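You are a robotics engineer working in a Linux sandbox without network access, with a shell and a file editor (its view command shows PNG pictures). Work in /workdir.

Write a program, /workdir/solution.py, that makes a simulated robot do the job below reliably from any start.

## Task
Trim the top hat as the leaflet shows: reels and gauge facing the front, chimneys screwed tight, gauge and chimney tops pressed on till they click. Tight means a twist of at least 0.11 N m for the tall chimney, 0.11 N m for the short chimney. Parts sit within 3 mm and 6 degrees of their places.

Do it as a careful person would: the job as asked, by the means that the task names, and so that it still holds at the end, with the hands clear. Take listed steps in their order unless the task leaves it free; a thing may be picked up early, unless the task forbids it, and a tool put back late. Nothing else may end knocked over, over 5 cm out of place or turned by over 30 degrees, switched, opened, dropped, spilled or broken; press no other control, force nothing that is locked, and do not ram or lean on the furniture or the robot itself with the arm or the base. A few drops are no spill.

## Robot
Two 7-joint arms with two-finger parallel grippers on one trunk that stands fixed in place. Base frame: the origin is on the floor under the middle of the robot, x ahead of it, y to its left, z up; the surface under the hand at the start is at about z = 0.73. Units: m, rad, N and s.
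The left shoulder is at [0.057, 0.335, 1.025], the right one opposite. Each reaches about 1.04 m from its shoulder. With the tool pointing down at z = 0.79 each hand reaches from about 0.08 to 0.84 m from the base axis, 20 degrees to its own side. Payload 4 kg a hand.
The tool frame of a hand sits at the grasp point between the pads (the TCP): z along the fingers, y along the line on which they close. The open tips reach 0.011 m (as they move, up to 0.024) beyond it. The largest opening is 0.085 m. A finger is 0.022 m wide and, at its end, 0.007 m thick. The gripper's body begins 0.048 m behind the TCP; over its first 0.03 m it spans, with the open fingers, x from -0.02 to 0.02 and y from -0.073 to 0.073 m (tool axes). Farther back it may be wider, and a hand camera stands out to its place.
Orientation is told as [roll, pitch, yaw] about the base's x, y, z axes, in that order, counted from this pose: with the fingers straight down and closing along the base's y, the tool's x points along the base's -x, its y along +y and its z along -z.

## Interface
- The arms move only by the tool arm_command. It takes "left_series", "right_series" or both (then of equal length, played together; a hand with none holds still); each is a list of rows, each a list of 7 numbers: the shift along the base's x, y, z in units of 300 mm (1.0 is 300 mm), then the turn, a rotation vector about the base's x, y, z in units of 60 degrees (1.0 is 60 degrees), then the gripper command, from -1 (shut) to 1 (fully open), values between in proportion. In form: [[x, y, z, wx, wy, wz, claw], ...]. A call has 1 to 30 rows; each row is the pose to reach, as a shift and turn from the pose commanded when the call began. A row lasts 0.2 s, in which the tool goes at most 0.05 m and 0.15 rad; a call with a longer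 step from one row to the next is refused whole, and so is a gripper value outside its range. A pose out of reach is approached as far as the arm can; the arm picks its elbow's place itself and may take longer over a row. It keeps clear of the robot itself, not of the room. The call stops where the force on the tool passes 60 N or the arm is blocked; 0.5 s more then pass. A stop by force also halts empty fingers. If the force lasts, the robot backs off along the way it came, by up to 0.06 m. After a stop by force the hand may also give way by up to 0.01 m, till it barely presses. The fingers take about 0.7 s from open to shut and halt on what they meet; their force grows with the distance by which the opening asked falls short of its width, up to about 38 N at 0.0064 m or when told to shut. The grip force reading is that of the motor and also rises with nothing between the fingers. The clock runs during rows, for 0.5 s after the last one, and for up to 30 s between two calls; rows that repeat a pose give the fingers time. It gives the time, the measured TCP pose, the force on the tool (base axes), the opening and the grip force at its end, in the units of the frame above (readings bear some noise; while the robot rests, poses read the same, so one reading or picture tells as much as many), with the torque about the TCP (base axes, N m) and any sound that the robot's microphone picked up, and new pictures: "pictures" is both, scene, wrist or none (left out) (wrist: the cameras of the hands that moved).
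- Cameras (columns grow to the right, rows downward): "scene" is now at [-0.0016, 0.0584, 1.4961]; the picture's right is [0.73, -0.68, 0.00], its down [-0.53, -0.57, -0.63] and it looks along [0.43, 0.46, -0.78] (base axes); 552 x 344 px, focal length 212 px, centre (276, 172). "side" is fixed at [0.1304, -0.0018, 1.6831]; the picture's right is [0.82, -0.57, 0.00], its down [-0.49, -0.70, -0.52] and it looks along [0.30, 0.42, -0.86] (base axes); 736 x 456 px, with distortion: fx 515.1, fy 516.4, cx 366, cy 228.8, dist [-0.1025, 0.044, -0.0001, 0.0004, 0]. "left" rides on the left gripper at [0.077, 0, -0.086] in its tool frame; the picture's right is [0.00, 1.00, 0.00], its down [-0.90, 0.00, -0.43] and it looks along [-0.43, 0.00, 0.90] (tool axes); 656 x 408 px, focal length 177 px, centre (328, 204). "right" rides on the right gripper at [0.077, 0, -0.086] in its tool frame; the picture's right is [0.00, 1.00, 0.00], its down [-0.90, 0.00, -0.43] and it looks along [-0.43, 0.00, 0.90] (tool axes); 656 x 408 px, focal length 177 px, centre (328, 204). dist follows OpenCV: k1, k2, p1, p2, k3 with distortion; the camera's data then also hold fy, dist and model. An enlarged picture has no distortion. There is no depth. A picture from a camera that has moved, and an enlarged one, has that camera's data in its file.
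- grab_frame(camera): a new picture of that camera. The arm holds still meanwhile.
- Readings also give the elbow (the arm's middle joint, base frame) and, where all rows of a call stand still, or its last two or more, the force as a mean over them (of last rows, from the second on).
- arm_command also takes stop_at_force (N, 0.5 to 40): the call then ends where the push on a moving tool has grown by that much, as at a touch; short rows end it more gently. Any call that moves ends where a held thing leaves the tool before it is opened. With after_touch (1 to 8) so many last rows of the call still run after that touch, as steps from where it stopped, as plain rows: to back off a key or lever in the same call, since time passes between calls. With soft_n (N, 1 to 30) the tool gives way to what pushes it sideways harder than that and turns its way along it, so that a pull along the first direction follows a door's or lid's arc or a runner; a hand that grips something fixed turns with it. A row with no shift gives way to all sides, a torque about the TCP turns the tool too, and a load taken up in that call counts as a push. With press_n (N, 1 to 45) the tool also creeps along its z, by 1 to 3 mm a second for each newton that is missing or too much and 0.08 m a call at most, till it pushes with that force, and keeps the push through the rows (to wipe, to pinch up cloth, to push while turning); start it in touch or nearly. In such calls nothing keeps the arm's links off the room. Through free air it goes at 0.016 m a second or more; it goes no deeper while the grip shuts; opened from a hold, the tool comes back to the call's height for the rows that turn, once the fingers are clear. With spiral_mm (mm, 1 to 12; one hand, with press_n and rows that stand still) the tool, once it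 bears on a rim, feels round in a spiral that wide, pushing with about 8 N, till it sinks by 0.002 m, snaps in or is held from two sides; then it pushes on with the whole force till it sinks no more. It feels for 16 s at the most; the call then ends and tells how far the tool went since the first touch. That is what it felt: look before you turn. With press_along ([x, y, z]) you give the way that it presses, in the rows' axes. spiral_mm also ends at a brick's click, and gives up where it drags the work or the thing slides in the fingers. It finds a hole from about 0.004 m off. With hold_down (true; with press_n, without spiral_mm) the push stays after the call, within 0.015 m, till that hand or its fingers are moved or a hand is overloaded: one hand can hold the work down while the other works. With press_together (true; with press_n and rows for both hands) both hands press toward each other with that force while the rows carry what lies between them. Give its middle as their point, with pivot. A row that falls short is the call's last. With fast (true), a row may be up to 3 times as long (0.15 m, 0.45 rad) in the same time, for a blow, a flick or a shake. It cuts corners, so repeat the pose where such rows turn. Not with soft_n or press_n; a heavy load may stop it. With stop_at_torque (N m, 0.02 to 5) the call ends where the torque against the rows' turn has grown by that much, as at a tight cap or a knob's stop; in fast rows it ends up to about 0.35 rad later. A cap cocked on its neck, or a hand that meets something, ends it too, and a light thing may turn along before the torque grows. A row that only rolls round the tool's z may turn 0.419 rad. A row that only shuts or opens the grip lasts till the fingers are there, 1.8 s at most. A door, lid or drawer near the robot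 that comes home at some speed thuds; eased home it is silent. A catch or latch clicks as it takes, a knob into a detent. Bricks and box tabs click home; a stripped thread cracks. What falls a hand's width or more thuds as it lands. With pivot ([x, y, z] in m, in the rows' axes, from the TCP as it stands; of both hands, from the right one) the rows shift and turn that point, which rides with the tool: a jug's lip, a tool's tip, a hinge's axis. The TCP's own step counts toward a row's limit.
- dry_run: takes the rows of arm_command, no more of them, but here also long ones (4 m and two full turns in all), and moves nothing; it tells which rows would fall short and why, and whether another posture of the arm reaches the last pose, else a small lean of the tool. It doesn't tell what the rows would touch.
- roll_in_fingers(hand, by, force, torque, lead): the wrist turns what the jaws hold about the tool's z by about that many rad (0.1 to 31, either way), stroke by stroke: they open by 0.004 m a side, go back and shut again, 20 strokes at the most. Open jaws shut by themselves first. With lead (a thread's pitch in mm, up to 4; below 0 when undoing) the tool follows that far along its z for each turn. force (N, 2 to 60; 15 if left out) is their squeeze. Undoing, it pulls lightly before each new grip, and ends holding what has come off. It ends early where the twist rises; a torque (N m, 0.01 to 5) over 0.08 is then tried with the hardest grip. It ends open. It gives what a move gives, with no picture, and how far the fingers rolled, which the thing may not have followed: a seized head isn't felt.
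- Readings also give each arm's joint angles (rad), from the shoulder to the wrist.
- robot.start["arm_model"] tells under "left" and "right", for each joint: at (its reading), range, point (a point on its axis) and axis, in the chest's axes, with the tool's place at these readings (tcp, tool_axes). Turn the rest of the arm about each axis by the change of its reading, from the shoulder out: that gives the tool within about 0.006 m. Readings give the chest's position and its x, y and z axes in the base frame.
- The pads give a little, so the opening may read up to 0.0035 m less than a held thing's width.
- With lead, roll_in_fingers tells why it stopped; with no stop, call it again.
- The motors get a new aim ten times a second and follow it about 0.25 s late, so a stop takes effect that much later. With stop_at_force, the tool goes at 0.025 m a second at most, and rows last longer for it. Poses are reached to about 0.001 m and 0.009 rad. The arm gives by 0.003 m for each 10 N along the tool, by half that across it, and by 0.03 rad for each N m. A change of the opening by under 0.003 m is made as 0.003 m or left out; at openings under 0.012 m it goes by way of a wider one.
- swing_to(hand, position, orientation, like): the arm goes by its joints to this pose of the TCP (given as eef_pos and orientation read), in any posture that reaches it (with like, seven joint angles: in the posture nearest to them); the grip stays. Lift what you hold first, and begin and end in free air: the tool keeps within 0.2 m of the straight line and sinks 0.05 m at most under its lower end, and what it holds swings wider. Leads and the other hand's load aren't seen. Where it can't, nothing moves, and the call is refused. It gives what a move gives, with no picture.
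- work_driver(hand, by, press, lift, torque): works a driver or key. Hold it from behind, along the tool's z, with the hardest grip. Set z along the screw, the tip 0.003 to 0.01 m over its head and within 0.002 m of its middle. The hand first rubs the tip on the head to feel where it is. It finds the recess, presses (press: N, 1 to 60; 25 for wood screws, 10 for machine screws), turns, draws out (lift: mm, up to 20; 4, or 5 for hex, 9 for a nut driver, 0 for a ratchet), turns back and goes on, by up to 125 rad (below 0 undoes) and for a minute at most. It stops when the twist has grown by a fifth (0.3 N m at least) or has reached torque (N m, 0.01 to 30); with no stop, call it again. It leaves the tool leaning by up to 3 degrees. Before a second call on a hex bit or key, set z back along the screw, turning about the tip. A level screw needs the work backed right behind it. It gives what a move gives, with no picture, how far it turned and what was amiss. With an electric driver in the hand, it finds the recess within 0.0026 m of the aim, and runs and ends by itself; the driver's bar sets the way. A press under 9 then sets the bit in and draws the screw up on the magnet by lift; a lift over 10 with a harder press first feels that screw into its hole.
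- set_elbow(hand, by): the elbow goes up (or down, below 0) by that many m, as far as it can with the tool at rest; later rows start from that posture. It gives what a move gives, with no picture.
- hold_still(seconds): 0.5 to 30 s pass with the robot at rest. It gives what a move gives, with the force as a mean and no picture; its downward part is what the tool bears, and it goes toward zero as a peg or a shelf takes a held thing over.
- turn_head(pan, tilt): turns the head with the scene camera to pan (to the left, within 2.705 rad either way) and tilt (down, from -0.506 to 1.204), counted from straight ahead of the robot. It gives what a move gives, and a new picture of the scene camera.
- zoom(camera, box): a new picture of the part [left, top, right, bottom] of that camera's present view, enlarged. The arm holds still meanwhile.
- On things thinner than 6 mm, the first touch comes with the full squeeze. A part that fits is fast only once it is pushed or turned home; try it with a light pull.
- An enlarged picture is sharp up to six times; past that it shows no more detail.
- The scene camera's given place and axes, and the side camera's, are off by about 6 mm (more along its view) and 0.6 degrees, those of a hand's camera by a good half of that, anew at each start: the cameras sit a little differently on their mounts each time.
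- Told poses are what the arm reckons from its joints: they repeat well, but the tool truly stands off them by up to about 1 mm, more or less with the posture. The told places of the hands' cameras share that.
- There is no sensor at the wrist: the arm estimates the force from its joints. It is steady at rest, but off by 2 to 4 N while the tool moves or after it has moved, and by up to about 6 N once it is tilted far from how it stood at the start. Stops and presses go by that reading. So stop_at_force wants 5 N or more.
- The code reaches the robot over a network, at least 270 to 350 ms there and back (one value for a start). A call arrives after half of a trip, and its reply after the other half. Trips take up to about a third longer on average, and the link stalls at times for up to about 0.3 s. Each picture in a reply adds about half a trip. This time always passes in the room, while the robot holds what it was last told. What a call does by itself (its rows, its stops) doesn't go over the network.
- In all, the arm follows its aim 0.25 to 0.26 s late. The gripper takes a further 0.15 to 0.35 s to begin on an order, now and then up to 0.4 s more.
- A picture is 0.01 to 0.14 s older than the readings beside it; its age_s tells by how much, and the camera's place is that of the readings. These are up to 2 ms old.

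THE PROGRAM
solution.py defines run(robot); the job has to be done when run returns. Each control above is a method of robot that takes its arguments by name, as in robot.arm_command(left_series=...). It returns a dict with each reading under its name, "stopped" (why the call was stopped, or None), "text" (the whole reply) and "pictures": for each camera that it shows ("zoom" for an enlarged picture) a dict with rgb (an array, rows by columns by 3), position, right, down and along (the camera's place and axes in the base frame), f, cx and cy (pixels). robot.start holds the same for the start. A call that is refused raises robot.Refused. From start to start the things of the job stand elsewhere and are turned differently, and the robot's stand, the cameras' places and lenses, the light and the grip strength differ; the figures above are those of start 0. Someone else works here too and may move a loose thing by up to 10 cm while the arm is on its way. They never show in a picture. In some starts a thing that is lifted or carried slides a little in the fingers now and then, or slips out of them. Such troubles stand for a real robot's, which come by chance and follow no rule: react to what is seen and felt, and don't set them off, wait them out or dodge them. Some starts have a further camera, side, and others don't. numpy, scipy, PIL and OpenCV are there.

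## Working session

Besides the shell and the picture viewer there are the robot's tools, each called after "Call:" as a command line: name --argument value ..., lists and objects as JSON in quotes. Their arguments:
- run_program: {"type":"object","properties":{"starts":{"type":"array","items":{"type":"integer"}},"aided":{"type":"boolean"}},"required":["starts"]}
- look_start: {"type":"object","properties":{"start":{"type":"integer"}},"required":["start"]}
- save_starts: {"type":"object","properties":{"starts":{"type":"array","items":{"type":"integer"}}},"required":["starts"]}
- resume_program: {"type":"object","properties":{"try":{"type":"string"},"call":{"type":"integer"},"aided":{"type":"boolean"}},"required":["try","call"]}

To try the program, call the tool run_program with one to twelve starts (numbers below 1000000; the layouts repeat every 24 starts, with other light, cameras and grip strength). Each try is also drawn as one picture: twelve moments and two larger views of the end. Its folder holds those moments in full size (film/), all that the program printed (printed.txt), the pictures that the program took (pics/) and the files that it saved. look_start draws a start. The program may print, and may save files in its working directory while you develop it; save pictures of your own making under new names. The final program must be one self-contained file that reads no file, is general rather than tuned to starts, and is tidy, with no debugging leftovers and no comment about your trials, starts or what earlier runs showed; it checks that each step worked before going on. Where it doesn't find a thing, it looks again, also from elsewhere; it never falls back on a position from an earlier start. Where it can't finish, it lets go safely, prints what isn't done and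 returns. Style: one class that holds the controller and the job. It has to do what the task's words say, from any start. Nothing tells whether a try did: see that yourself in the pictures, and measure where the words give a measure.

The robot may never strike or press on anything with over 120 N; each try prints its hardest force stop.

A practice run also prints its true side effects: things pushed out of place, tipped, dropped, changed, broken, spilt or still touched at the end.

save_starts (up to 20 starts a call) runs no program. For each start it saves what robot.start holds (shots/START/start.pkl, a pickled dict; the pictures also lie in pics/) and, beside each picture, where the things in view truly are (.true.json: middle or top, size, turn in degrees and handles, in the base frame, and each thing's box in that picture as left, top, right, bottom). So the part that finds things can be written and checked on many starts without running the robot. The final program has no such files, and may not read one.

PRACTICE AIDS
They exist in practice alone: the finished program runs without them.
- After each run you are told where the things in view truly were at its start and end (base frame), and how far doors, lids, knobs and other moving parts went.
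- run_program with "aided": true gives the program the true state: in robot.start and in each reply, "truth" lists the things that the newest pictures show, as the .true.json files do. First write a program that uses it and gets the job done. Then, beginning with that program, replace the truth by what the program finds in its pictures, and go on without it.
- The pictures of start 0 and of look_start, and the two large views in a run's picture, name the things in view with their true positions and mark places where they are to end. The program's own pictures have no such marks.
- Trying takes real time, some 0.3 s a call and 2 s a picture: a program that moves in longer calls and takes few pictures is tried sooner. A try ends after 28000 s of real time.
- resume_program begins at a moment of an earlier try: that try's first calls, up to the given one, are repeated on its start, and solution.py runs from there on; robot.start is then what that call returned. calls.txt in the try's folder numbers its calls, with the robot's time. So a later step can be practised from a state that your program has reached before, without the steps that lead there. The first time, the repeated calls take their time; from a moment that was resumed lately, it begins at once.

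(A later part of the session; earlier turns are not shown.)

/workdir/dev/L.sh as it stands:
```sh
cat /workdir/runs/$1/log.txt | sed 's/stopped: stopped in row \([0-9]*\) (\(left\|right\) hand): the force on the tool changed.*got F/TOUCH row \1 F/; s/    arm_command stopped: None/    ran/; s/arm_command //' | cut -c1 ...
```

```bash
cd /workdir; sh dev/L.sh 040_start35 150 | sed -n '/BRING gauge/,$p' | grep -v "BRING" | cut -c1-130 | head -24; echo; sh dev/L.sh 040_start34 150 | sed -n '/BRING band/,/BRING yellow/p' | grep -v "BRING" | cut -c1-130; sh dev/L.sh 040_start34 150 | sed -n '/PRESS gauge/,$p' | grep -v "BRING\|grip\|ref v" | cut -c1-130; grep -c TOUCH runs/040*/log.txt
```

```text
[307|807] PLAN gauge left lean 29/60 w 38.0 (stop) 0.8s
[309|814]   locate v88 gauge True 0.60 0.59 moved [0.4 0.8 0.6] 3.1 err d(-0.2 10.5 -0.0) tilt 92/90 dyaw 55.5
[312|820]   grip 37.5
[313|820]   ref v89  true-est tool [ 2.6 -8.7 -1.3] tilt 90/92
[317|831]   inhand v90 SLID [-4.5  5.7 -1.5] true-est tool [ 5.8 -8.9 -6.2] tilt 52/1
[318|831]   locate v91 gauge holder True 0.79 0.79 moved [1.2 0.7 0. ] 0.0 err 
[320|837]   put: above goal [ 0.8  0.2 -1.8]
[322|840] PLAN gauge left lean 0/0 w 38.0  0.2s
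[325|850]   locate v92 gauge False 0.16 0.33 moved [0. 0. 0.] 0.0 err d(-13.6 -0.4 5.9) tilt 0/43 dyaw 1.0
[325|850] TROUBLE the gauge isn't where it was
[331|859] round 93 95 left [178. 121.] ['gauge']
[335|875] close 96 97 left [135. 174.] ['gauge']
[339|885] close 98 99 left [170. 174.] ['gauge']
[343|899] close 100 101 left [ 92. 175.] ['gauge']
[358|920] round 102 113 left [ 130. -110.] ['gauge']
[362|941] close 114 115 left [176. 120.] ['gauge']
[367|957] round 116 117 left [-320.   -0.] ['gauge']
[371|973] round 118 119 left [ 290. -150.] ['gauge']
[376|991] close 120 121 left [ 382. -203.] ['gauge']
[381|1024] swing left [-1.84  0.48 -1.85  1.67  0.46  1.6   0.04] psi 43
[383|1028] close 122 123 left [ 218. -202.] ['gauge']
[387|1041] close 124 125 left [ 350. -203.] ['gauge']
[391|1057] close 126 127 left [ 308. -203.] ['gauge']
[396|1073] round 128 129 left [  60. -160.] ['gauge']

[77|282] PLAN band left lean 40/40 w 3.0 (stop) 0.5s
[80|291]   locate v39 band False 0.04 0.11 moved [0. 0. 0.] 0.0 err d(-3.3 68.0 0.0) tilt 0/0 dyaw -2.3
[80|291] TROUBLE the band isn't where it was
[86|304] round 40 42 left [-295.  -34.] ['band']
[86|304]   ok band 0.65 missing []
[86|304] PLAN band left lean 50/50 w 3.0 (stop) 0.4s
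[88|312]   locate v43 band True 0.65 0.65 moved [1.  1.6 0. ] 0.5 err d(1.0 0.1 0.0) tilt 0/0 dyaw -0.8
[91|320]   grip 4.9
[95|331]   locate v44 band True 0.52 0.51 moved [-1.6  1.9  0. ] 0.2 err d(-0.9 0.4 -0.1) tilt 0/0 dyaw 0.1
[95|331]   dragged band d(-0.9 0.4 -0.1) tilt 0/0 dyaw 0.1 to goal [ 2.  -2.2 -0.1]
[95|331] PLAN band left lean 20/20 w 56.7  0.0s
[97|336]   locate v45 band True 0.64 0.64 moved [ 1.1 -1.3  0. ] 0.1 err d(0.1 -0.9 -0.1) tilt 0/0 dyaw 0.1
[100|343]   grip 56.4
[101|343]   ref v46  true-est tool [ 0.4 -0.6  0.1] tilt 0/0
[104|352]   inhand v47 SLID [-1.3  3.2 -1.4] true-est tool [1.2 0.8 0.1] tilt 2/1
[105|352]   locate v48 hat True 0.60 0.60 moved [0.7 2.1 0. ] 0.9 err d(0.0 1.8 -0.0) tilt 0/0 dyaw 0.9
[107|363]   put: above goal [ 0.3 -0.1  0.1]
[110|367]   locate v49 hat True 0.67 0.67 moved [ 0.4 -0.2  0. ] 0.8 err d(0.4 1.6 -0.0) tilt 0/0 dyaw 0.1
[110|367]   seating v49 band True 0.75 0.75 0.52 TRUE in hat [ -1 -16  21] foot 4 yaw 1 tilt 0
[110|367] PLAN red reel left lean 15/15 w 27.5  0.1s
[112|372]   locate v50 red reel True 0.83 0.83 moved [0.6 0.1 0. ] 0.0 err d(0.2 0.5 -0.0) tilt 0/0
[115|377]   grip 27.3
[116|377]   ref v51 SLID [-0.5 -0.1  0. ] true-est tool [0.9 1.  0.2] tilt 0/0
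[118|381]     stopped: stopped in row 6 (left hand): the held thing left the tool; the commanded pose is now the measured one F [-
[118|381] TROUBLE the red reel slipped out of the fingers
[124|390] round 52 54 left [ 265. -126.] ['red reel']
[124|390]   ok redl 0.70 missing []
[124|390] PLAN red reel left lean 15/15 w 27.5  0.1s
[126|394]   locate v55 red reel True 0.82 0.82 moved [-0.3  1.3  0. ] 0.0 err d(-0.7 -0.0 -0.0) tilt 0/0
[129|400]   grip 26.7
[130|400]   ref v56 SLID [-0.1 -0.  -0. ] true-est tool [ 0.   0.5 -0. ] tilt 1/0
[133|408]   inhand v57  true-est tool [ 0.3 -0.3 -0.2] tilt 1/0
[134|408]   locate v58 band True 0.59 0.59 0.57 moved [-0.6 -0.4  0. ] 0.1 err d(0.5 -0.2 -0.0) tilt 0/0 dyaw 0.0
[136|414]   put: above goal [-0.3  0.   0.6]
[139|418]   locate v59 band True 0.72 0.72 0.72 moved [ 0.2 -0.1  0. ] 0.1 err d(0.6 -0.3 -0.0) tilt 0/0 dyaw 0.2
[139|418]   seating v59 red reel True 0.83 0.83 0.69 TRUE in hat [-88 -73  25] foot 7 yaw 1 tilt 0
[446|1074] PRESS gauge
[449|1084]   locate v118 gauge True 0.69 0.69 0.43 moved [0.3 0.8 0. ] 0.5 err d(-0.5 -0.2 -0.6) tilt 0/0 dyaw 0.8
[463|1106]     ran F [-1.8  0.6 25.7] ['heard: snap']
[464|1108]   pressed lean 9 True
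[464|1108] PLAN right feather right lean 20/20 w 2.4  0.1s
[467|1116]   locate v119 right feather True 0.63 0.62 0.55 moved [-1.5  0.8  0. ] 1.1 err d(-1.1 -0.5 -0.0) tilt 0/0 dyaw -1.3
[475|1127]   locate v122 band True 0.47 0.47 0.68 moved [1.6 0.2 0. ] 0.6 err d(-1.2 0.6 -0.0) tilt 0/0 dyaw 0.2
[477|1134]   put: above goal [-0.1  0.  -1.2]
[480|1137]   locate v123 band True 0.43 0.43 0.61 moved [-0.2 -1.   0. ] 0.8 err d(-2.3 -0.2 -0.0) tilt 0/0 dyaw -0.6
[480|1137]   seating v123 right feather True 0.51 0.36 0.52 TRUE in hat [77 62 70] foot 9 yaw -51 tilt 0
[480|1137] PLAN left feather right lean 0/0 w 2.4 (stop) 0.3s
[482|1141]   locate v124 left feather True 0.61 0.64 0.63 moved [-0.3  0.   0. ] 1.6 err d(-1.3 -0.4 -0.0) tilt 0/0 dyaw 3.0
[489|1152]   inhand v126  true-est tool [0.6 0.3 0.2] tilt 0/0
[490|1152]   locate v127 first feather holder True 0.75 0.75 moved [ 1.3 -0.5  0. ] 0.0 err 
[492|1161]   put: above goal [ 0.6  0.3 -0.1]
[494|1164] PLAN left feather left lean 40/40 w 2.4  0.1s
[497|1173]   locate v128 left feather True 0.49 0.52 0.48 moved [0.  1.2 0. ] 2.7 err d(-0.8 0.2 -0.0) tilt 0/0 dyaw -3.0
[505|1188]   locate v131 band True 0.44 0.43 0.63 moved [1.1 0.  0. ] 0.6 err d(-1.3 -0.3 -0.0) tilt 0/0 dyaw 0.1
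[507|1195]   put: above goal [ 0.2 -0.3 -0.9]
[510|1198]   locate v132 band True 0.43 0.43 0.57 moved [ 1.  -0.2  0. ] 0.0 err d(-0.2 -0.6 -0.0) tilt 0/0 dyaw 0.1
[510|1198]   seating v132 left feather True 0.49 0.40 0.35 TRUE in hat [-82  60  70] foot 9 yaw 53 tilt 0
[510|1198] SLIDE short chimney
[513|1211]   locate v133 short chimney True 0.52 0.52 0.45 moved [ 1.2 -1.1  0. ] 0.4 err d(1.4 -0.4 0.5) tilt 0/0
[520|1228]   locate v134 plate True 0.47 0.47 0.70 moved [-1.4 -0.6  0. ] 0.7 err d(0.2 0.0 -0.0) tilt 0/0 dyaw -0.3
[520|1228]   dragged short chimney d(0.6 -0.7 0.5) tilt 0/0 to goal [ 0.4  0.9 -0.7]
[520|1228]   hat d(0.6 -0.6 -0.0) tilt 0/0 dyaw -0.2
runs/040_start28/log.txt:0
runs/040_start29/log.txt:0
runs/040_start34/log.txt:0
runs/040_start35/log.txt:0
```

```bash
cd /workdir; wc -l src/*.py; cat src/s1*.py src/s2*.py
```

```text
   93 src/s1_geom.py
  179 src/s2_solid.py
  110 src/s3_kit.py
  129 src/s4_motion.py
  211 src/s5_see.py
  208 src/s6_find.py
  954 src/s7_job.py
 1884 total
"""Trims the top hat as its leaflet shows, with two arms and their hand cameras."""
import contextlib
import functools
import itertools
from types import SimpleNamespace as Record

import cv2
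import numpy as np
from scipy.spatial.transform import Rotation

MM = 1e-3
DEG = np.pi / 180
X, Y, Z = np.eye(3)
FINGERS_DOWN = np.diag([-1.0, 1.0, -1.0, 1.0])


# ---------------------------------------------------------------- rigid motions (4 x 4 matrices)

def shift(*vector):
    pose = np.eye(4)
    pose[:3, 3] = np.ravel(vector)
    return pose


def turn(rotvec, about=(0, 0, 0)):
    pose = np.eye(4)
    pose[:3, :3] = Rotation.from_rotvec(rotvec).as_matrix()
    pose[:3, 3] = about - pose[:3, :3] @ about
    return pose


def inverse(pose):
    return np.linalg.inv(pose)


def apply(pose, points):
    return np.asarray(points) @ pose[:3, :3].T + pose[:3, 3]


def unit(vector):
    return vector / (np.linalg.norm(vector, axis=-1, keepdims=True) + 1e-12)


def wrap(angle):
    return (angle + np.pi) % (2 * np.pi) - np.pi


def heading(pose):
    return np.arctan2(pose[1, 0], pose[0, 0])


def tilt(pose):
    return np.arccos(np.clip(pose[2, 2], -1, 1))


def flat_pose(x, y, z, yaw=0.0):
    return shift(x, y, z) @ turn(Z * yaw)


def levelled(pose, height):
    return flat_pose(*pose[:2, 3], height, heading(pose))


def difference(start, end):
    """Shift and rotation vector, in the base's axes, that lead from one pose to another."""
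    return end[:3, 3] - start[:3, 3], Rotation.from_matrix(end[:3, :3] @ start[:3, :3].T).as_rotvec()


def nudge(pose, step):
    """The pose shifted by step[:3] and turned about its own origin by step[3:]."""
    return shift(step[:3]) @ turn(step[3:], pose[:3, 3]) @ pose


def between(start, end, share):
    return nudge(start, np.concatenate(difference(start, end)) * share)


def line(start, end):
    """Poses from start to end, at most 15 mm and 0.1 rad apart."""
    move, spin = difference(start, end)
    count = int(max(np.linalg.norm(move) / 0.015, np.linalg.norm(spin) / 0.1)) + 2
    return [between(start, end, share) for share in np.linspace(0, 1, count)]


def raised(pose, height):
    return shift(0, 0, height) @ pose


def backed(pose, length):
    """A tool pose drawn back along its fingers."""
    return pose @ shift(0, 0, -length)



# ---------------------------------------------------------------- solids (made in mm, kept in m)

def at(x, y, z=0.0, yaw=0.0):
    return flat_pose(x * MM, y * MM, z * MM, yaw * DEG)


def polar(radius, angle, z=0.0):
    return at(0, 0, z, angle) @ at(radius, 0)


def rod(radius, z0, z1, stuff, top=None, bore=0.0, frame=np.eye(4), rims="both"):
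    """A cylinder, cone or tube round the z axis of `frame`; `rims` names the ends that show an edge."""
    top = radius if top is None else top
    return Record(round=True, frame=frame, z=(z0 * MM, z1 * MM), r=(radius * MM, top * MM), bore=bore * MM,
                  stuff=stuff, rims=rims, middle=apply(frame, Z * (z0 + z1) / 2 * MM),
                  size=np.hypot(max(radius, top), (z1 - z0) / 2) * MM)


def sphere(radius, z, stuff):
    """A ball: it takes up the room of a cylinder and is seen as a disc that faces the eye."""
    return rod(radius, z - radius, z + radius, stuff, rims="ball")


def slab(points, z0, z1, stuff, frame=np.eye(4)):
    """A prism on the convex hull of the points."""
    corners = cv2.convexHull(np.float32(points))[:, 0].astype(float) * MM
    sides = unit(np.roll(corners, -1, 0) - corners)
    normals = np.column_stack([sides[:, 1], -sides[:, 0]])
    middle = corners.mean(0)
    return Record(round=False, frame=frame, z=(z0 * MM, z1 * MM), corners=corners, normals=normals,
                  offsets=np.sum(normals * corners, 1), stuff=stuff, rims="both",
                  middle=apply(frame, [*middle, (z0 + z1) / 2 * MM]),
                  size=np.hypot(np.linalg.norm(corners - middle, axis=1).max(), (z1 - z0) / 2 * MM))


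def box(xs, ys, zs, stuff=None, frame=np.eye(4)):
    return slab(list(itertools.product(xs, ys)), *zs, stuff, frame)


def placed(solids, pose):
    return [Record(**{**vars(s), "frame": pose @ s.frame, "middle": apply(pose, s.middle)}) for s in solids]


def local(solid, points):
    return (points - solid.frame[:3, 3]) @ solid.frame[:3, :3]


def distance(solid, points):
    """How far points are outside a solid; below zero inside it."""
    q = local(solid, points)
    (z0, z1), z = solid.z, q[..., 2]
    if solid.round:
        radial = np.hypot(q[..., 0], q[..., 1])
        wall = radial - np.interp(z, solid.z, solid.r)
        side = np.maximum(wall, solid.bore - radial) if solid.bore else wall
    else:
        side = np.max(q[..., :2] @ solid.normals.T - solid.offsets, -1)
    end = np.maximum(z0 - z, z - z1)
    return np.hypot(np.maximum(side, 0), np.maximum(end, 0)) + np.minimum(np.maximum(side, end), 0)


def clearance(points, solids, limit=20 * MM):
    """The least distance from the points to the solids, or the limit if that is less."""
    low, high = points.min(0) - limit, points.max(0) + limit
    for solid in solids:
        if np.all((solid.middle + solid.size > low) & (solid.middle - solid.size < high)):
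            near = points[np.sum((points - solid.middle) ** 2, 1) < (solid.size + max(limit, 0)) ** 2]
            if len(near):
                limit = min(limit, distance(solid, near).min())
    return limit


def facing(solid, eye):
    """The solid as the eye sees it."""
    if solid.rims != "ball":
        return solid
    way = unit(eye - solid.middle)
    frame = shift(solid.middle) @ turn(unit(np.cross(Z, way)) * np.arccos(way[2]))
    return rod(solid.r[0] / MM, 0, 1, solid.stuff, frame=frame, rims="foot")


def hidden(solids, points, eye, margin=0.15 * MM):
    """Which points have one of the solids between them and the eye."""
    result = np.zeros(len(points), bool)
    sight = unit(points - eye)
    for solid in solids:
        near = np.linalg.norm(np.cross(solid.middle - eye, sight), axis=1) < solid.size
        index = np.flatnonzero(near & ~result)
        if not len(index):
            continue
        solid = facing(solid, eye)
        start = local(solid, points[index])
        ray = local(solid, eye) - start + 1e-12
        ends = (np.array([[solid.z[0] + margin], [solid.z[1] - margin]]) - start[:, 2]) / ray[:, 2]
        enter, leave = np.maximum(ends.min(0), 0), np.minimum(ends.max(0), 1)
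        if solid.round:
            slope = (solid.r[1] - solid.r[0]) / (solid.z[1] - solid.z[0])
            wall, growth = solid.r[0] - margin + slope * (start[:, 2] - solid.z[0]), slope * ray[:, 2]
            square = np.sum(ray[:, :2] ** 2, 1) - growth ** 2 + 1e-15
            closest = (wall * growth - np.sum(start[:, :2] * ray[:, :2], 1)) / square
            t = np.array([enter, leave, np.clip(closest, enter, np.maximum(enter, leave))])
            radial = np.hypot(start[:, 0] + t * ray[:, 0], start[:, 1] + t * ray[:, 1])
            hit = np.any(radial < wall + t * growth, 0) & (radial.max(0) > solid.bore + margin * bool(solid.bore))
        else:
            rate = ray[:, :2] @ solid.normals.T
            t = (solid.offsets - margin - start[:, :2] @ solid.normals.T) / rate
            enter = np.maximum(enter, np.where(rate < 0, t, 0).max(1))
            leave = np.minimum(leave, np.where(rate > 0, t, 1).min(1))
            hit = True
        result[index] = hit & (enter < leave)
    return result


def circle(radius, z, spacing):
    angle = np.linspace(0, 2 * np.pi, max(8, int(2 * np.pi * radius / spacing)), endpoint=False)
    c, s = np.cos(angle), np.sin(angle)
    return np.column_stack([radius * c, radius * s, z + 0 * c]), np.column_stack([-s, c, 0 * c])


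def segment(start, end, spacing):
    count = int(np.linalg.norm(end - start) / spacing + 0.5)
    share = (np.arange(count)[:, None] + 0.5) / max(count, 1)
    return start + share * (end - start), np.tile(unit(end - start), (count, 1))


def outline(solid, eye, spacing):
    """Points on a solid's rims and on its silhouette from the eye, with the direction of the edge."""
    ends = {"both": (0, 1), "foot": (0,), "top": (1,), "none": ()}[solid.rims]
    lines = [(np.zeros((0, 3)), np.zeros((0, 3)))]
    if solid.round:
        for end in ends:
            lines += [circle(r, solid.z[end], spacing) for r in (solid.r[end], solid.bore) if r]
        e = local(solid, eye)
        slope = (solid.r[1] - solid.r[0]) / (solid.z[1] - solid.z[0])
        cosine = (solid.r[0] + slope * (e[2] - solid.z[0])) / (np.hypot(e[0], e[1]) + 1e-9)
        if abs(cosine) < 1:
            for angle in np.arctan2(e[1], e[0]) + np.arccos(cosine) * np.array([1, -1]):
                a, b = (np.array([r * np.cos(angle), r * np.sin(angle), z]) for r, z in zip(solid.r, solid.z))
                lines.append(segment(a, b, spacing))
    else:
        for a, b in zip(solid.corners, np.roll(solid.corners, -1, 0)):
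            lines += [segment(np.r_[a, solid.z[end]], np.r_[b, solid.z[end]], spacing) for end in ends]
    points, directions = (np.concatenate(column) for column in zip(*lines))
    return apply(solid.frame, points), directions @ solid.frame[:3, :3].T


def edges(solids, eye, spacing, screens=()):
    """The edges of the solids that the eye can see past the solids themselves and the screens."""
    lines = [outline(facing(solid, eye), eye, spacing) for solid in solids if solid.stuff]
    points, directions = (np.concatenate(column) for column in zip(*lines))
    shown = ~hidden([*solids, *screens], points, eye)
    return points[shown], directions[shown]


def surface(solid, spacing):
    """Points spread over a solid's side and ends."""
    levels = np.linspace(*solid.z, max(2, int(np.ceil((solid.z[1] - solid.z[0]) / spacing)) + 1))
    if solid.round:
        rings = [(np.interp(z, solid.z, solid.r), z) for z in levels]
        rings += [(r, z) for z, wall in zip(solid.z, solid.r)
                  for r in np.arange(wall - spacing, solid.bore, -spacing)]
        points = np.concatenate([circle(r, z, spacing)[0] for r, z in rings])
    else:
        corners = solid.corners
        rim = np.concatenate([np.linspace(a, b, int(np.ceil(np.linalg.norm(b - a) / spacing)), endpoint=False)
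                              for a, b in zip(corners, np.roll(corners, -1, 0))])
        axes = [np.arange(low + spacing / 2, high, spacing) for low, high in zip(corners.min(0), corners.max(0))]
        face = np.stack(np.meshgrid(*axes), -1).reshape(-1, 2)
        face = face[np.max(face @ solid.normals.T - solid.offsets, 1) < 0]
        layers = [(rim, z) for z in levels] + [(face, z) for z in solid.z]
        points = np.concatenate([np.column_stack([flat, np.full(len(flat), z)]) for flat, z in layers])
    return apply(solid.frame, points)


def skin(solids, spacing):
    return np.concatenate([surface(solid, spacing) for solid in solids])
```

```bash
cd /workdir; cat src/s3*.py src/s4*.py
```

```text
# ---------------------------------------------------------------- the kit (mm and degrees)

TABLE, BOARD_TOP = 0.730, 0.739
UPRIGHT = turn(X * 90 * DEG)
PEGS = [polar(114, angle) for angle in (-142, -116, -90, -64, -38)]
TUBES = [polar(102, angle) for angle in (38, 142)]
STUDS = [at(34, 15.7), at(-34, 15.7)]
BOSS = at(0, -22)
PAD_SPOTS = [(0, 4, 0.0), (0, 8, 0.05), (0, 12, 0.15), (0, 16, 0.4), (0, 19, 0.8), (6, 20, 1.5), (-6, 20, 1.5)]
PAD_EDGES = [(5.5, 16.5, 0.0), (-5.5, 16.5, 0.0)]


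def handle(frame, width, pitches, azimuths=(0,), cost=0.0, spots=PAD_SPOTS):
    """Ways to pinch a part across `width`: (tool pose in the part's frame, width, cost) for each."""
    return [(frame @ at(0, 0, 0, azimuth) @ turn(Y * pitch * DEG) @ at(0, 0, 0, flip) @ FINGERS_DOWN
             @ at(-across, 0, -deep), width * MM, cost + extra)
            for azimuth, pitch, flip, (across, deep, extra) in itertools.product(azimuths, pitches, (0, 180), spots)]


def shape(solids, holds=(), fold=1, rests=((0, 0),), mark=(0, 0, 0), holder=None, drags=()):
    """A kind of thing.

    fold: how many turns about its axis look alike; rests: (tilt, roll) of the ways it lies on a table;
    mark: its most striking spot; holder: the stand in which it is kept upright;
    drags: further holds that are too weak to lift it by.
    """
    lifts, holds = np.arange(len(holds) + len(drags)) < len(holds), [*holds, *drags]
    points = skin(solids, 6 * MM) if max(solid.size for solid in solids) < 0.12 else np.zeros((1, 3))
    twins = np.array([at(0, 0, 0, 360 * k / fold) for k in range(fold)])
    lying = [turn(Y * tipped * DEG) @ turn(Z * roll * DEG) @ at(*-np.array(mark)) for tipped, roll in rests]
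    return Record(solids=solids, points=points, fold=fold, twins=twins, holder=holder, mark=np.array(mark) * MM,
                  rests=[raised(rest, -apply(rest, points)[:, 2].min()) for rest in lying],
                  grasps=np.array([twins @ hold[0] for hold in holds]), lifts=lifts,
                  widths=np.array([hold[1] for hold in holds]), costs=np.array([hold[2] for hold in holds]))


def chimney(height):
    flange = height - 12.2
    solids = [rod(13.75, 0, 16.7, "brass"), rod(10.75, 16.7, flange, "copper", rims="none"),
              rod(13, flange, flange + 3, "copper"), rod(4.8, flange + 3, height, "copper")]
    holds = handle(at(0, 0, 11), 27.5, ANY_PITCH) + handle(at(0, 0, flange), 26, ANY_PITCH, cost=1.0)
    return shape(solids, holds, 24, [(0, 0), (90.8, 0)], (0, 0, height * 0.4))


ANY_PITCH, STEEP, FLATTER, ANY_SIDE = range(0, 136, 15), range(0, 51, 10), range(0, 61, 10), range(0, 360, 15)
TAB = [(-21, -9.5), (-21, 9.5)] + [9.5 * polar(1, angle)[:2, 0] for angle in range(-90, 91, 30)]
BLADE = [(side * half, z) for side in (-1, 1)
         for half, z in ((2, 43), (9, 53), (13, 72), (12.5, 90), (8.5, 108), (0, 122))]

BOARD = shape([box((-430, 430), (-165, 165), (-9, 0), "wood"), box((-900, 900), (-200, 700), (-60, -9))])
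CARD = shape([box((-210, 210), (0, 305), (-1.5, 0), "paper", at(0, 0, 1) @ turn(X * 60 * DEG)),
              box((-210, 210), (0, 193), (0, 2), "paper")])
HAT = shape([rod(140, 0, 4, None), rod(89.5, 4, 90, "felt", top=85, rims="top"), rod(82, 90, 91.5, None),
             *(rod(4, 91.5, 109.2, "brass", frame=stud, rims="none") for stud in STUDS),
             *(rod(4, 109.2, 110, "brass", top=3.2, frame=stud, rims="top") for stud in STUDS)])
BAND = shape([rod(93, 0, 34, "leather", bore=90), *(rod(2.7, 2.5, 28, "brass", frame=peg) for peg in PEGS),
              *(slab(TAB, 0, 2.5, "brass", peg) for peg in PEGS),
              *(rod(7.3, 0, 34, "brass", bore=5.4, frame=tube) for tube in TUBES)],
             [hold for angle in (-129, -103, -77, -51) for pitch in (15, 20, 25, 30, 40, 50, 58) for hold in
              handle(polar(111, angle, 15), 56.7, [pitch], spots=[(0, 8.2 + pitch / 8.5, 0.3 * (pitch < 20))])],
             drags=[hold for angle in range(-165, 180, 15) for hold in
                    handle(polar(91.5, angle, 26) @ at(0, 0, 0, 90), 3, FLATTER, (0, 180), 1.0, PAD_EDGES)]
             + [hold for tube in TUBES for hold in
                handle(raised(tube, 22 * MM), 14.6, FLATTER[2:], (-10, 0, 10), 1.5, PAD_EDGES)])
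PLATE = shape([box((-52, 52), (-38, 38), (0, 4), "brass"), rod(10, 4, 19, "brass", bore=5.5, frame=BOSS),
               *(rod(5, 4, 4.1, "hole", frame=at(x, 20), rims="top") for x in (-34, 34))],
              handle(raised(BOSS, 14 * MM), 20, STEEP, ANY_SIDE, spots=PAD_SPOTS[3:]), mark=(0, -22, 12))
REEL = shape([rod(13.9, 0, 2, "wood", bore=3.3), rod(13.2, 2, 34, "thread", rims="none"),
              rod(13.9, 34, 36, "wood", bore=3.3)],
             handle(at(0, 0, 18), 27.5, ANY_PITCH), 24, [(0, 0), (90, 0)], (0, 0, 18))
SHORT, TALL = chimney(46), chimney(68)
CONE = shape([rod(9, 0, 12.5, "brass"), rod(17, 12.5, 13.8, "brass"), rod(17, 13.8, 24, "brass", top=1.5, rims="none")],
             handle(at(0, 0, 13), 34, range(0, 166, 15)), 24, [(0, 0), (57, 0), (144, 0)], (0, 0, 12))
BALL = shape([rod(9, 0, 10, "steel"), sphere(11, 15.5, "steel")],
             handle(at(0, 0, 15), 22, ANY_PITCH), 24, [(0, 0), (85, 0)], (0, 0, 13))
DIAL = at(0, 0, 41) @ UPRIGHT
LOW_HOLDER, HIGH_HOLDER = (shape([rod(11, 0, height, "wood", bore=4.5)], fold=24) for height in (12, 22))
GAUGE = shape([rod(4, 0, 16, "brass"), rod(6.5, 16, 23, "brass"), rod(19, -5.7, 5.7, "brass", frame=DIAL, rims="none"),
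               rod(17.7, -7, 7, "brass", frame=DIAL)],
              handle(at(0, 0, 41), 14, FLATTER, (0, 180)) + handle(at(0, 0, 41), 38, ANY_PITCH, (90, 270), 0.5)
              + [hold for angle in (-60, -40, -20, 20, 40, 60) for hold in
                 handle(at(0, 0, 41) @ turn(Y * angle * DEG), 38, (60, 75, 90, 105, 120), (90, 270), 1.0, PAD_SPOTS[3:5])],
              rests=[(90, 90), (90, -90)], mark=(0, 0, 38), holder=LOW_HOLDER)
FEATHER = shape([rod(3.8, 0, 28, "brass"), rod(7, 28, 39, "brass"), rod(7, 39, 43, "brass", top=2, rims="none"),
                 slab(BLADE, -1.2, 1.2, "copper", UPRIGHT)],
                handle(at(0, 0, 103), 2.4, range(0, 61, 10), spots=PAD_SPOTS[:4])
                + handle(at(0, 0, 33.5), 14, (45, 60, 75, 90), (90,), 2.0),
                2, [(90, 90)], (0, 0, 34), HIGH_HOLDER)


def seat(kind, carrier, pose, entry, joint=None):
    """A part's place on its carrier, how far it slides on (mm) and how it is made fast."""
    return Record(shape=kind, carrier=carrier, pose=pose, entry=entry * MM, joint=joint)


COLOURS = ("red", "yellow", "green", "blue", "purple")
LEAFLET = {
    "band": seat(BAND, "hat", at(0, 0, 4), 88),
    **{colour + " reel": seat(REEL, "band", raised(peg, 2.5 * MM), 25.5) for colour, peg in zip(COLOURS, PEGS)},
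    "plate": seat(PLATE, "hat", at(0, -4.3, 91.5), 18.5),
    "short chimney": seat(SHORT, "hat", raised(STUDS[0], 95.5 * MM), 14.5, "screw"),
    "tall chimney": seat(TALL, "hat", raised(STUDS[1], 95.5 * MM), 14.5, "screw"),
    "cone": seat(CONE, "tall chimney", at(0, 0, 58.5), 9.5, "click"),
    "ball": seat(BALL, "short chimney", at(0, 0, 36.5), 9.5, "click"),
    "gauge": seat(GAUGE, "plate", raised(BOSS, 4 * MM), 15, "click"),
    "right feather": seat(FEATHER, "band", TUBES[0] @ at(0, 0, 6, 90), 28),
    "left feather": seat(FEATHER, "band", TUBES[1] @ at(0, 0, 6, 90), 28),
}
KIT = {**{name: place.shape for name, place in LEAFLET.items()},
       "gauge holder": LOW_HOLDER, "first feather holder": HIGH_HOLDER, "second feather holder": HIGH_HOLDER}
# ---------------------------------------------------------------- arm and hand

UPPER_ARM, FOREARM, WRIST = 0.4208, 0.3143, 0.3095
SHORTEST, LONGEST, SWIVEL = 0.26, 0.727, 45 * DEG
SHOULDERS = {"left": np.array([0.06, 0.33, 1.025]), "right": np.array([0.06, -0.33, 1.025])}
SIDES = {"left": 1, "right": -1}
PARKED = [-1.95, 0.5, -1.95, 1.73, 0.45, 1.62, 0.0]
CAMERA = shift(0.077, 0, -0.086) @ turn(Y * -25.5 * DEG) @ turn(Z * 90 * DEG)
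HAND_BODY = [box((-30, 30), (-42, 42), (-100, -80)), box((-56, -30), (-17, 17), (-117, -81)),
             rod(45, -380, -100, None), box((30, 97), (-21, 21), (-120, -80)), box((30, 85), (-45, 45), (-200, -145))]


@functools.cache
def hand_solids(width):
    """Fingers and palm in the tool's frame, at an opening in whole mm."""
    half, tip = width / 2, np.interp(width, (28, 50, 76, 85), (24, 21.4, 14.5, 11))
    out, back = (np.interp(width, (0, 27, 85), values) for values in ((63, 67, 71), (-62, -70, -88)))
    sideways = turn(unit(X + Y + Z) * 120 * DEG)
    finger = [box((-11, 11), (half, half + 7), (tip - 37.5, tip)),
              box((-7.5, 7.5), (half + 7, half + 13), (tip - 38, tip - 6)),
              slab([(half + 2, tip - 38), (half + 28, tip - 38), (half + 31, tip - 48), (out, back + 5),
                    (out - 6, back - 10), (30, -95), (12, -70)], -14, 14, None, sideways),
              slab([(half + 8, tip - 45), (half + 20, tip - 45), (20, -85), (8, -75)], -19.5, 19.5, None, sideways)]
    return [*finger, *placed(finger, at(0, 0, 0, 180)), box((-20, 20), (-25, 25), (-80, -48))]


@functools.cache
def hand_points(width, spacing):
    solids = hand_solids(width)
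    return np.concatenate([skin(solids[0:2] + solids[4:6], spacing), skin(solids[2:4] + solids[6:], 2 * spacing),
                           skin(HAND_BODY, 0.022)])


@functools.cache
def hand_corners(width):
    return np.concatenate([apply(s.frame, [(*corner, z) for corner in s.corners for z in s.z])
                           for s in hand_solids(width) + HAND_BODY if not s.round])


def elbow_circle(hand, poses):
    """The wrist, and the middle and the upward and outward radii of the circle on which the elbow can lie."""
    wrist = poses[..., :3, 3] - WRIST * poses[..., :3, 2] - SHOULDERS[hand]
    stretch = np.linalg.norm(wrist, axis=-1, keepdims=True)
    out = wrist / stretch
    along = np.minimum((UPPER_ARM ** 2 + stretch ** 2 - FOREARM ** 2) / (2 * stretch), UPPER_ARM)
    up = unit(Z - out * out[..., 2:]) * np.sqrt(UPPER_ARM ** 2 - along ** 2)
    return wrist, out * along, up, np.cross(up, out) * SIDES[hand]


def arm_state(hand, poses):
    """Stretch (shoulder to wrist), wrist bend and spin of the hand for tool poses, with the elbow swung out."""
    axis, side = poses[..., :3, 2], poses[..., :3, 0]
    wrist, middle, up, aside = elbow_circle(hand, poses)
    forearm = unit(wrist - middle - up * np.cos(SWIVEL) - aside * np.sin(SWIVEL))
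    cosine = np.sum(forearm * axis, -1)
    outward = unit(forearm - axis * cosine[..., None])
    spin = np.arctan2(np.sum(np.cross(outward, side) * axis, -1), np.sum(outward * side, -1))
    return np.linalg.norm(wrist, axis=-1), np.arccos(np.clip(cosine, -1, 1)), spin


def strain(hand, poses, leeway=0.0):
    """How awkward tool poses are for the arm; infinite where it can't take them. Plans keep the leeway in hand."""
    stretch, bend, spin = arm_state(hand, poses)
    lean = np.arccos(np.clip(-poses[..., 2, 2], -1, 1))
    wrist = poses[..., :3, 3] - WRIST * poses[..., :3, 2]
    spare = [(LONGEST - stretch) / 0.004, (stretch - SHORTEST) / 0.012, (bend - 0.45) / 0.08, (1.95 - bend) / 0.08,
             (2.55 - abs(spin)) / 0.2, (63 * DEG - lean) / 0.1, (np.hypot(wrist[..., 0], wrist[..., 1]) - 0.2) / 0.01,
             (wrist[..., 0] - 0.08) / 0.015]
    cost = ((lean / 45 / DEG) ** 2 + (np.maximum(stretch - 0.69, 0) / 0.04) ** 2
            + (np.maximum(0.32 - stretch, 0) / 0.06) ** 2 + (spin / 3) ** 4 + 2 * np.maximum(-poses[..., 2, 0], 0))
    return np.where(np.min(spare, 0) > -leeway, cost, np.inf)


def within_reach(hand, pose):
    """The pose, shifted level toward or away from the shoulder as far as the arm needs."""
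    wrist = pose[:3, 3] - WRIST * pose[:3, 2] - SHOULDERS[hand]
    level = wrist * (1, 1, 0)
    length = np.clip(np.linalg.norm(wrist), SHORTEST + MM, LONGEST - MM)
    return shift(unit(level) * np.sqrt(max(length ** 2 - wrist[2] ** 2, 0)) - level) @ pose


def toward_arm(hand, point, angle=0.0):
    """The level direction from a point to the hand's shoulder, turned by an angle."""
    return apply(turn(Z * angle), unit((SHOULDERS[hand] - point) * (1, 1, 0)))


def with_spin(hand, pose, spin):
    return pose @ turn(Z * (spin - arm_state(hand, pose)[2]))


def arc(hand, start, end, spin):
    """Poses from start to end on which wrist, tool axis and spin all change evenly."""
    wrists = [pose[:3, 3] - WRIST * pose[:3, 2] for pose in (start, end)]
    normal = np.cross(start[:3, 2], end[:3, 2])
    swing = unit(normal) * np.arctan2(np.linalg.norm(normal), start[:3, 2] @ end[:3, 2])
    last_spin = arm_state(hand, end)[2]
    extent = np.linalg.norm(wrists[1] - wrists[0]) + WRIST * np.linalg.norm(swing)
    poses = []
    for share in np.linspace(0, 1, int(max(extent / 0.02, abs(last_spin - spin) / 0.2)) + 2):
        pose = turn(swing * share) @ start
        pose[:3, 3] = wrists[0] + (wrists[1] - wrists[0]) * share + WRIST * pose[:3, 2]
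        poses.append(with_spin(hand, within_reach(hand, pose), spin + (last_spin - spin) * share))
    return poses


def paced(poses, speed, rate):
    """Poses 0.2 s apart along a path, at most at that speed and turning rate, easing in and out."""
    steps = [difference(a, b) for a, b in zip(poses, poses[1:])]
    cost = np.cumsum([0] + [max(np.linalg.norm(d) / speed, np.linalg.norm(w) / rate, 1e-9) / 0.2
                            for d, w in steps])
    count = int(np.ceil(cost[-1] + 1)) if cost[-1] > 0.5 else 1
    weights = np.ones(count)
    weights[[0, -1]] = 0.5
    rows = []
    for mark in np.cumsum(weights) / weights.sum() * cost[-1]:
        i = min(np.searchsorted(cost, mark), len(cost) - 1)
        rows.append(between(poses[i - 1], poses[i], (mark - cost[i - 1]) / (cost[i] - cost[i - 1])))
    return rows


def leaning(lean, azimuth, yaw):
    """A tool orientation whose wrist leans toward the azimuth."""
    return turn(lean * np.array([-np.sin(azimuth), np.cos(azimuth), 0])) @ turn(Z * yaw) @ FINGERS_DOWN


ATTITUDES = np.array([leaning(lean * DEG, azimuth * DEG, yaw * DEG) for lean in range(0, 61, 10)
                      for azimuth in (range(0, 360, 20) if lean else [0]) for yaw in range(0, 360, 20)])
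```

```bash
cd /workdir; cat src/s5*.py
```

```text
# ---------------------------------------------------------------- pictures

REACHES = (6, 4, 2.5, 1.5, 1.5)


def camera_pose(picture):
    pose = shift(picture["position"])
    pose[:3, :3] = Rotation.from_matrix(np.column_stack([picture[k] for k in ("right", "down", "along")])).as_matrix()
    return pose


def make_view(picture, camera, screens=()):
    """A picture with its camera's pose and the fields that searches read, blank where the screens stand."""
    rgb = picture["rgb"]
    view = Record(rgb=rgb, camera=camera, f=picture["f"], centre=np.array([picture["cx"], picture["cy"]]) - 0.5,
                  size=np.array(rgb.shape[1::-1]), screens=screens, smaller={})
    smooth = cv2.GaussianBlur(np.log(rgb.astype(np.float32) + 30), (0, 0), 0.9)
    gx, gy = (cv2.Sobel(smooth, cv2.CV_32F, *order, scale=1 / 8) for order in ((1, 0), (0, 1)))
    xx, yy, xy = (np.sum(product, 2) for product in (gx * gx, gy * gy, gx * gy))
    view.noise = max(float(np.percentile(xx + yy, 40)), 2e-5)
    view.gradient = np.dstack([xx - yy, 2 * xy, xx + yy])
    for solid in screens:
        hull = cv2.convexHull(np.int32(project(view, surface(solid, 0.02)) + 0.5))
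        cv2.fillConvexPoly(view.gradient, hull, (0, 0, 0))
        cv2.polylines(view.gradient, [hull], True, (0, 0, 0), int(view.f / 90) + 4)
    view.grain = view.gradient[..., :2] / (view.gradient[..., 2:] + 12 * view.noise)
    return view


def reduced(view, point, pixel):
    """The view, made smaller till a pixel covers about that length at the point."""
    factor = round(2 * pixel * view.f / np.linalg.norm(point - view.camera[:3, 3])) / 2
    if factor <= 1:
        return view
    if factor not in view.smaller:
        cx, cy = (view.centre + 0.5) / factor
        rgb = cv2.resize(view.rgb, None, fx=1 / factor, fy=1 / factor, interpolation=cv2.INTER_AREA)
        view.smaller[factor] = make_view(dict(rgb=rgb, f=view.f / factor, cx=cx, cy=cy), view.camera, view.screens)
    return view.smaller[factor]


def project(view, points, camera=None):
    camera = view.camera if camera is None else camera
    q = (points - camera[:3, 3]) @ camera[:3, :3]
    return view.centre + view.f * q[..., :2] / np.maximum(q[..., 2:], 1e-3)


def inside(view, pixels, border=3):
    return np.all((pixels > border) & (pixels < view.size - 1 - border), -1)


def in_sight(view, points, screens, margin=0.15 * MM):
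    return inside(view, project(view, points)) & ~hidden([*screens, *view.screens], points, view.camera[:3, 3], margin)


def sample(field, pixels):
    grid = pixels.astype(np.float32).reshape(-1, pixels.shape[-2], 2)
    return cv2.remap(field, grid, None, cv2.INTER_LINEAR).reshape(*pixels.shape[:-1], -1)


def seen_edges(view, solids, pose, pitch, screens=()):
    """Visible edge points about `pitch` pixels apart, their pixels and the edges' normals there."""
    eye, solids = view.camera[:3, 3], placed(solids, pose)
    spacing = pitch * np.linalg.norm(solids[-1].middle - eye) / view.f
    points, directions = edges(solids, eye, spacing, [*view.screens, *screens])
    pixels = project(view, points)
    tangent = unit(project(view, points + directions * 1e-4) - pixels)
    return points, pixels, tangent[:, ::-1] * (1, -1)


def doubled(normals):
    return np.column_stack([normals[:, 0] ** 2 - normals[:, 1] ** 2, 2 * normals[:, 0] * normals[:, 1]])


def match_edges(view, pixels, normals, reach):
    """For each edge point the offset along its normal of the picture's likeliest edge, and its quality."""
    steps = np.arange(-int(2 * reach) - 2, int(2 * reach) + 3)
    g = sample(view.gradient, pixels[:, None] + steps[:, None] * normals[:, None])
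    aligned = np.sum(g[..., :2] * doubled(normals)[:, None], -1)
    strength = np.sqrt(np.maximum(aligned + g[..., 2], 0))
    before, here, after = strength[:, :-2], strength[:, 1:-1], strength[:, 2:]
    quality = np.maximum(aligned / (g[..., 2] + 12 * view.noise), 0)[:, 1:-1] ** 2
    quality *= (here >= before) & (here > after)
    best = np.argmax(quality * here ** 0.3 * np.exp(-0.5 * (steps[1:-1] / reach) ** 2), 1)
    rows = np.arange(len(best))
    a, b, c = before[rows, best], here[rows, best], after[rows, best]
    return steps[1:-1][best] + np.clip(0.5 * (a - c) / (a - 2 * b + c - 1e-12), -0.5, 0.5), quality[rows, best]


def fit_edges(views, solids, model, spread, screens=(), reaches=REACHES):
    """Finds the parameters with which the solids' edges lie on the pictures' edges.

    model(parameters) gives the solids' pose and each view's camera; `spread` is how far each
    parameter is likely to be from zero. Returns the parameters and the share of edges that fit.
    """
    spread, x = np.array(spread), np.zeros(len(spread))
    share = 0.0
    for reach in reaches:
        pose, cameras = model(x * spread)
        matches = []
        for k, camera in enumerate(cameras):
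            view = Record(**{**vars(views[k]), "camera": camera})
            points, pixels, normals = seen_edges(view, solids, pose, 4, screens)
            keep = inside(view, pixels, 2 * reach + 3)
            keep[keep] = view.gradient[np.int32(pixels[keep, 1]), np.int32(pixels[keep, 0]), 2] > 0
            if keep.sum() >= 12:
                offset, quality = match_edges(view, pixels[keep], normals[keep], reach)
                goal = pixels[keep] + offset[:, None] * normals[keep]
                matches.append((k, apply(inverse(pose), points[keep]), goal, normals[keep], quality))
        if not matches:
            return x * spread, 0.0
        quality = np.concatenate([match[-1] for match in matches])

        def misfit(x):
            pose, cameras = model(x * spread)
            return np.concatenate([np.sum((project(views[k], apply(pose, points), cameras[k]) - goal) * normals, 1)
                                   for k, points, goal, normals, _ in matches])

        error = misfit(x)
        slope = np.column_stack([(misfit(x + 1e-3 * e) - error) * 1e3 for e in np.eye(len(x))])
        step = np.zeros(len(x))
        for _ in range(6):
            weight = 0.15 * quality / (1 + ((error + slope @ step) / (0.6 * reach)) ** 2) ** 2
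            step = -np.linalg.solve(slope.T @ (slope * weight[:, None]) + np.eye(len(x)),
                                    slope.T @ (weight * error) + x)
        x = x + step
        share = np.mean(np.sqrt(quality) * np.exp(-0.5 * (misfit(x) / 1.3) ** 2))
    return x * spread, share


def fit_pose(views, solids, pose, spread, screens=(), reaches=REACHES):
    """Refines a pose; `spread` is the doubt about its shift and its turn. Views may disagree by a little."""
    views = [reduced(view, apply(pose, solids[-1].middle), 0.45 * MM) for view in views]

    def model(x):
        slips = np.reshape(x[6:], (-1, 2)) if len(views) > 1 else [(0, 0)]
        return nudge(pose, x[:6]), [view.camera @ shift(*slip, 0) for view, slip in zip(views, slips)]

    spread = [*spread, *[0.6 * MM] * (2 * len(views) * (len(views) > 1))]
    step, share = fit_edges(views, solids, model, spread, screens, reaches)
    return nudge(pose, step[:6]), share


def grid(radius, step, axis=Z):
    """Offsets that fill a square across the axis."""
    marks = np.arange(-int(radius / step), int(radius / step) + 1) * step
    return np.stack(np.meshgrid(marks, marks), -1).reshape(-1, 2) @ np.eye(3)[axis == 0]


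def search(views, solids, poses, offsets, step, screens=()):
    """How well the pictures' grain runs along the solids' edges, for each pose shifted by each offset."""
    total, count = np.zeros((2, len(poses), len(offsets)))
    for view in views:
        view = reduced(view, apply(poses[0], solids[-1].middle), step / 1.7)
        moves = np.float32(offsets @ view.camera[:3, :3])[:, None]
        for k, pose in enumerate(poses):
            points, _, normals = seen_edges(view, solids, pose, 3, screens)
            if len(points):
                q = np.float32(apply(inverse(view.camera), points)) + moves
                pixels = q[..., :2] * (view.f / np.maximum(q[..., 2:], 1e-3)) + np.float32(view.centre)
                total[k] += sample(view.grain, pixels).reshape(len(offsets), -1) @ np.float32(doubled(normals)).ravel()
                count[k] += inside(view, pixels, 0).sum(1)
    return total / (count + 0.25 * count.max() + 10)


def turned(pose, point, swing, solids, step, axis=Z):
    """The pose turned about a point by up to `swing` either way, in turns that move the solids by a step."""
    arm = max(np.linalg.norm(np.cross(apply(pose, s.middle) - point, axis)) + 0.7 * s.size for s in solids)
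    count = int(swing * arm / (1.5 * step) + 0.5)
    return [turn(axis * swing * k / max(count, 1), point) @ pose for k in range(-count, count + 1)]


def track(views, solids, poses, radius, step, spread, screens=(), axis=Z):
    """Searches round the poses, then fits; returns the best pose and the share of edges that fit."""
    offsets = grid(radius, step, axis)
    scores = search(views, solids, poses, offsets, step, screens) - 0.03 * np.linalg.norm(offsets, axis=1) / radius
    which, where = np.unravel_index(np.argmax(scores), scores.shape)
    return fit_pose(views, solids, shift(offsets[where]) @ poses[which], spread, screens)


def imprint(view, kind, pose):
    """Where a picture shows a part's edges, in the part's frame, and the grain there; None if too few show."""
    view = reduced(view, apply(pose, kind.mark), 0.5 * MM)
    points, pixels, normals = seen_edges(view, kind.solids, pose, 3 if kind is BAND else 1)
    keep = in_sight(view, points, (), -1.5 * MM)
    if keep.sum() < 100:
        return None
    points, normals = points[keep], normals[keep]
    offset, quality = match_edges(view, pixels[keep], normals, 2.5)
    depth = apply(inverse(view.camera), points)[:, 2]
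    points += ((offset * depth / view.f)[:, None] * normals) @ view.camera[:3, :2].T
    return Record(points=apply(inverse(pose), points), grain=doubled(normals) * quality[:, None])


def follow(view, kind, marks, known, pivot):
    """The pose to which a held part has slid or swivelled between the pads, by where its imprint fits."""
    view = reduced(view, apply(known, kind.mark), 0.5 * MM)

    def fits(pose, offsets):
        pixels = project(view, apply(pose, marks.points) + offsets[:, None])
        return sample(view.grain, pixels).reshape(len(offsets), -1) @ marks.grain.ravel() / np.sum(marks.grain ** 2)

    pose, still = known, np.zeros((1, 3))
    for radius, step, swing in ((14 * MM, 0.7 * MM, (6 if kind is BAND else 25) * DEG), (MM, 0.2 * MM, 1.5 * DEG)):
        offsets, options = grid(radius, step, Y), turned(pose, pivot, swing, kind.solids, step, Y)
        merit = np.array([fits(option, offsets) - 0.2 * np.linalg.norm(difference(pose, option)[1]) for option in options])
        which, where = np.unravel_index(np.argmax(merit - 8 * np.linalg.norm(offsets, axis=1)), merit.shape)
        pose = shift(offsets[where]) @ options[which]
    return pose if fits(pose, still) > max(fits(known, still) + 0.11, 0.45) else known
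```

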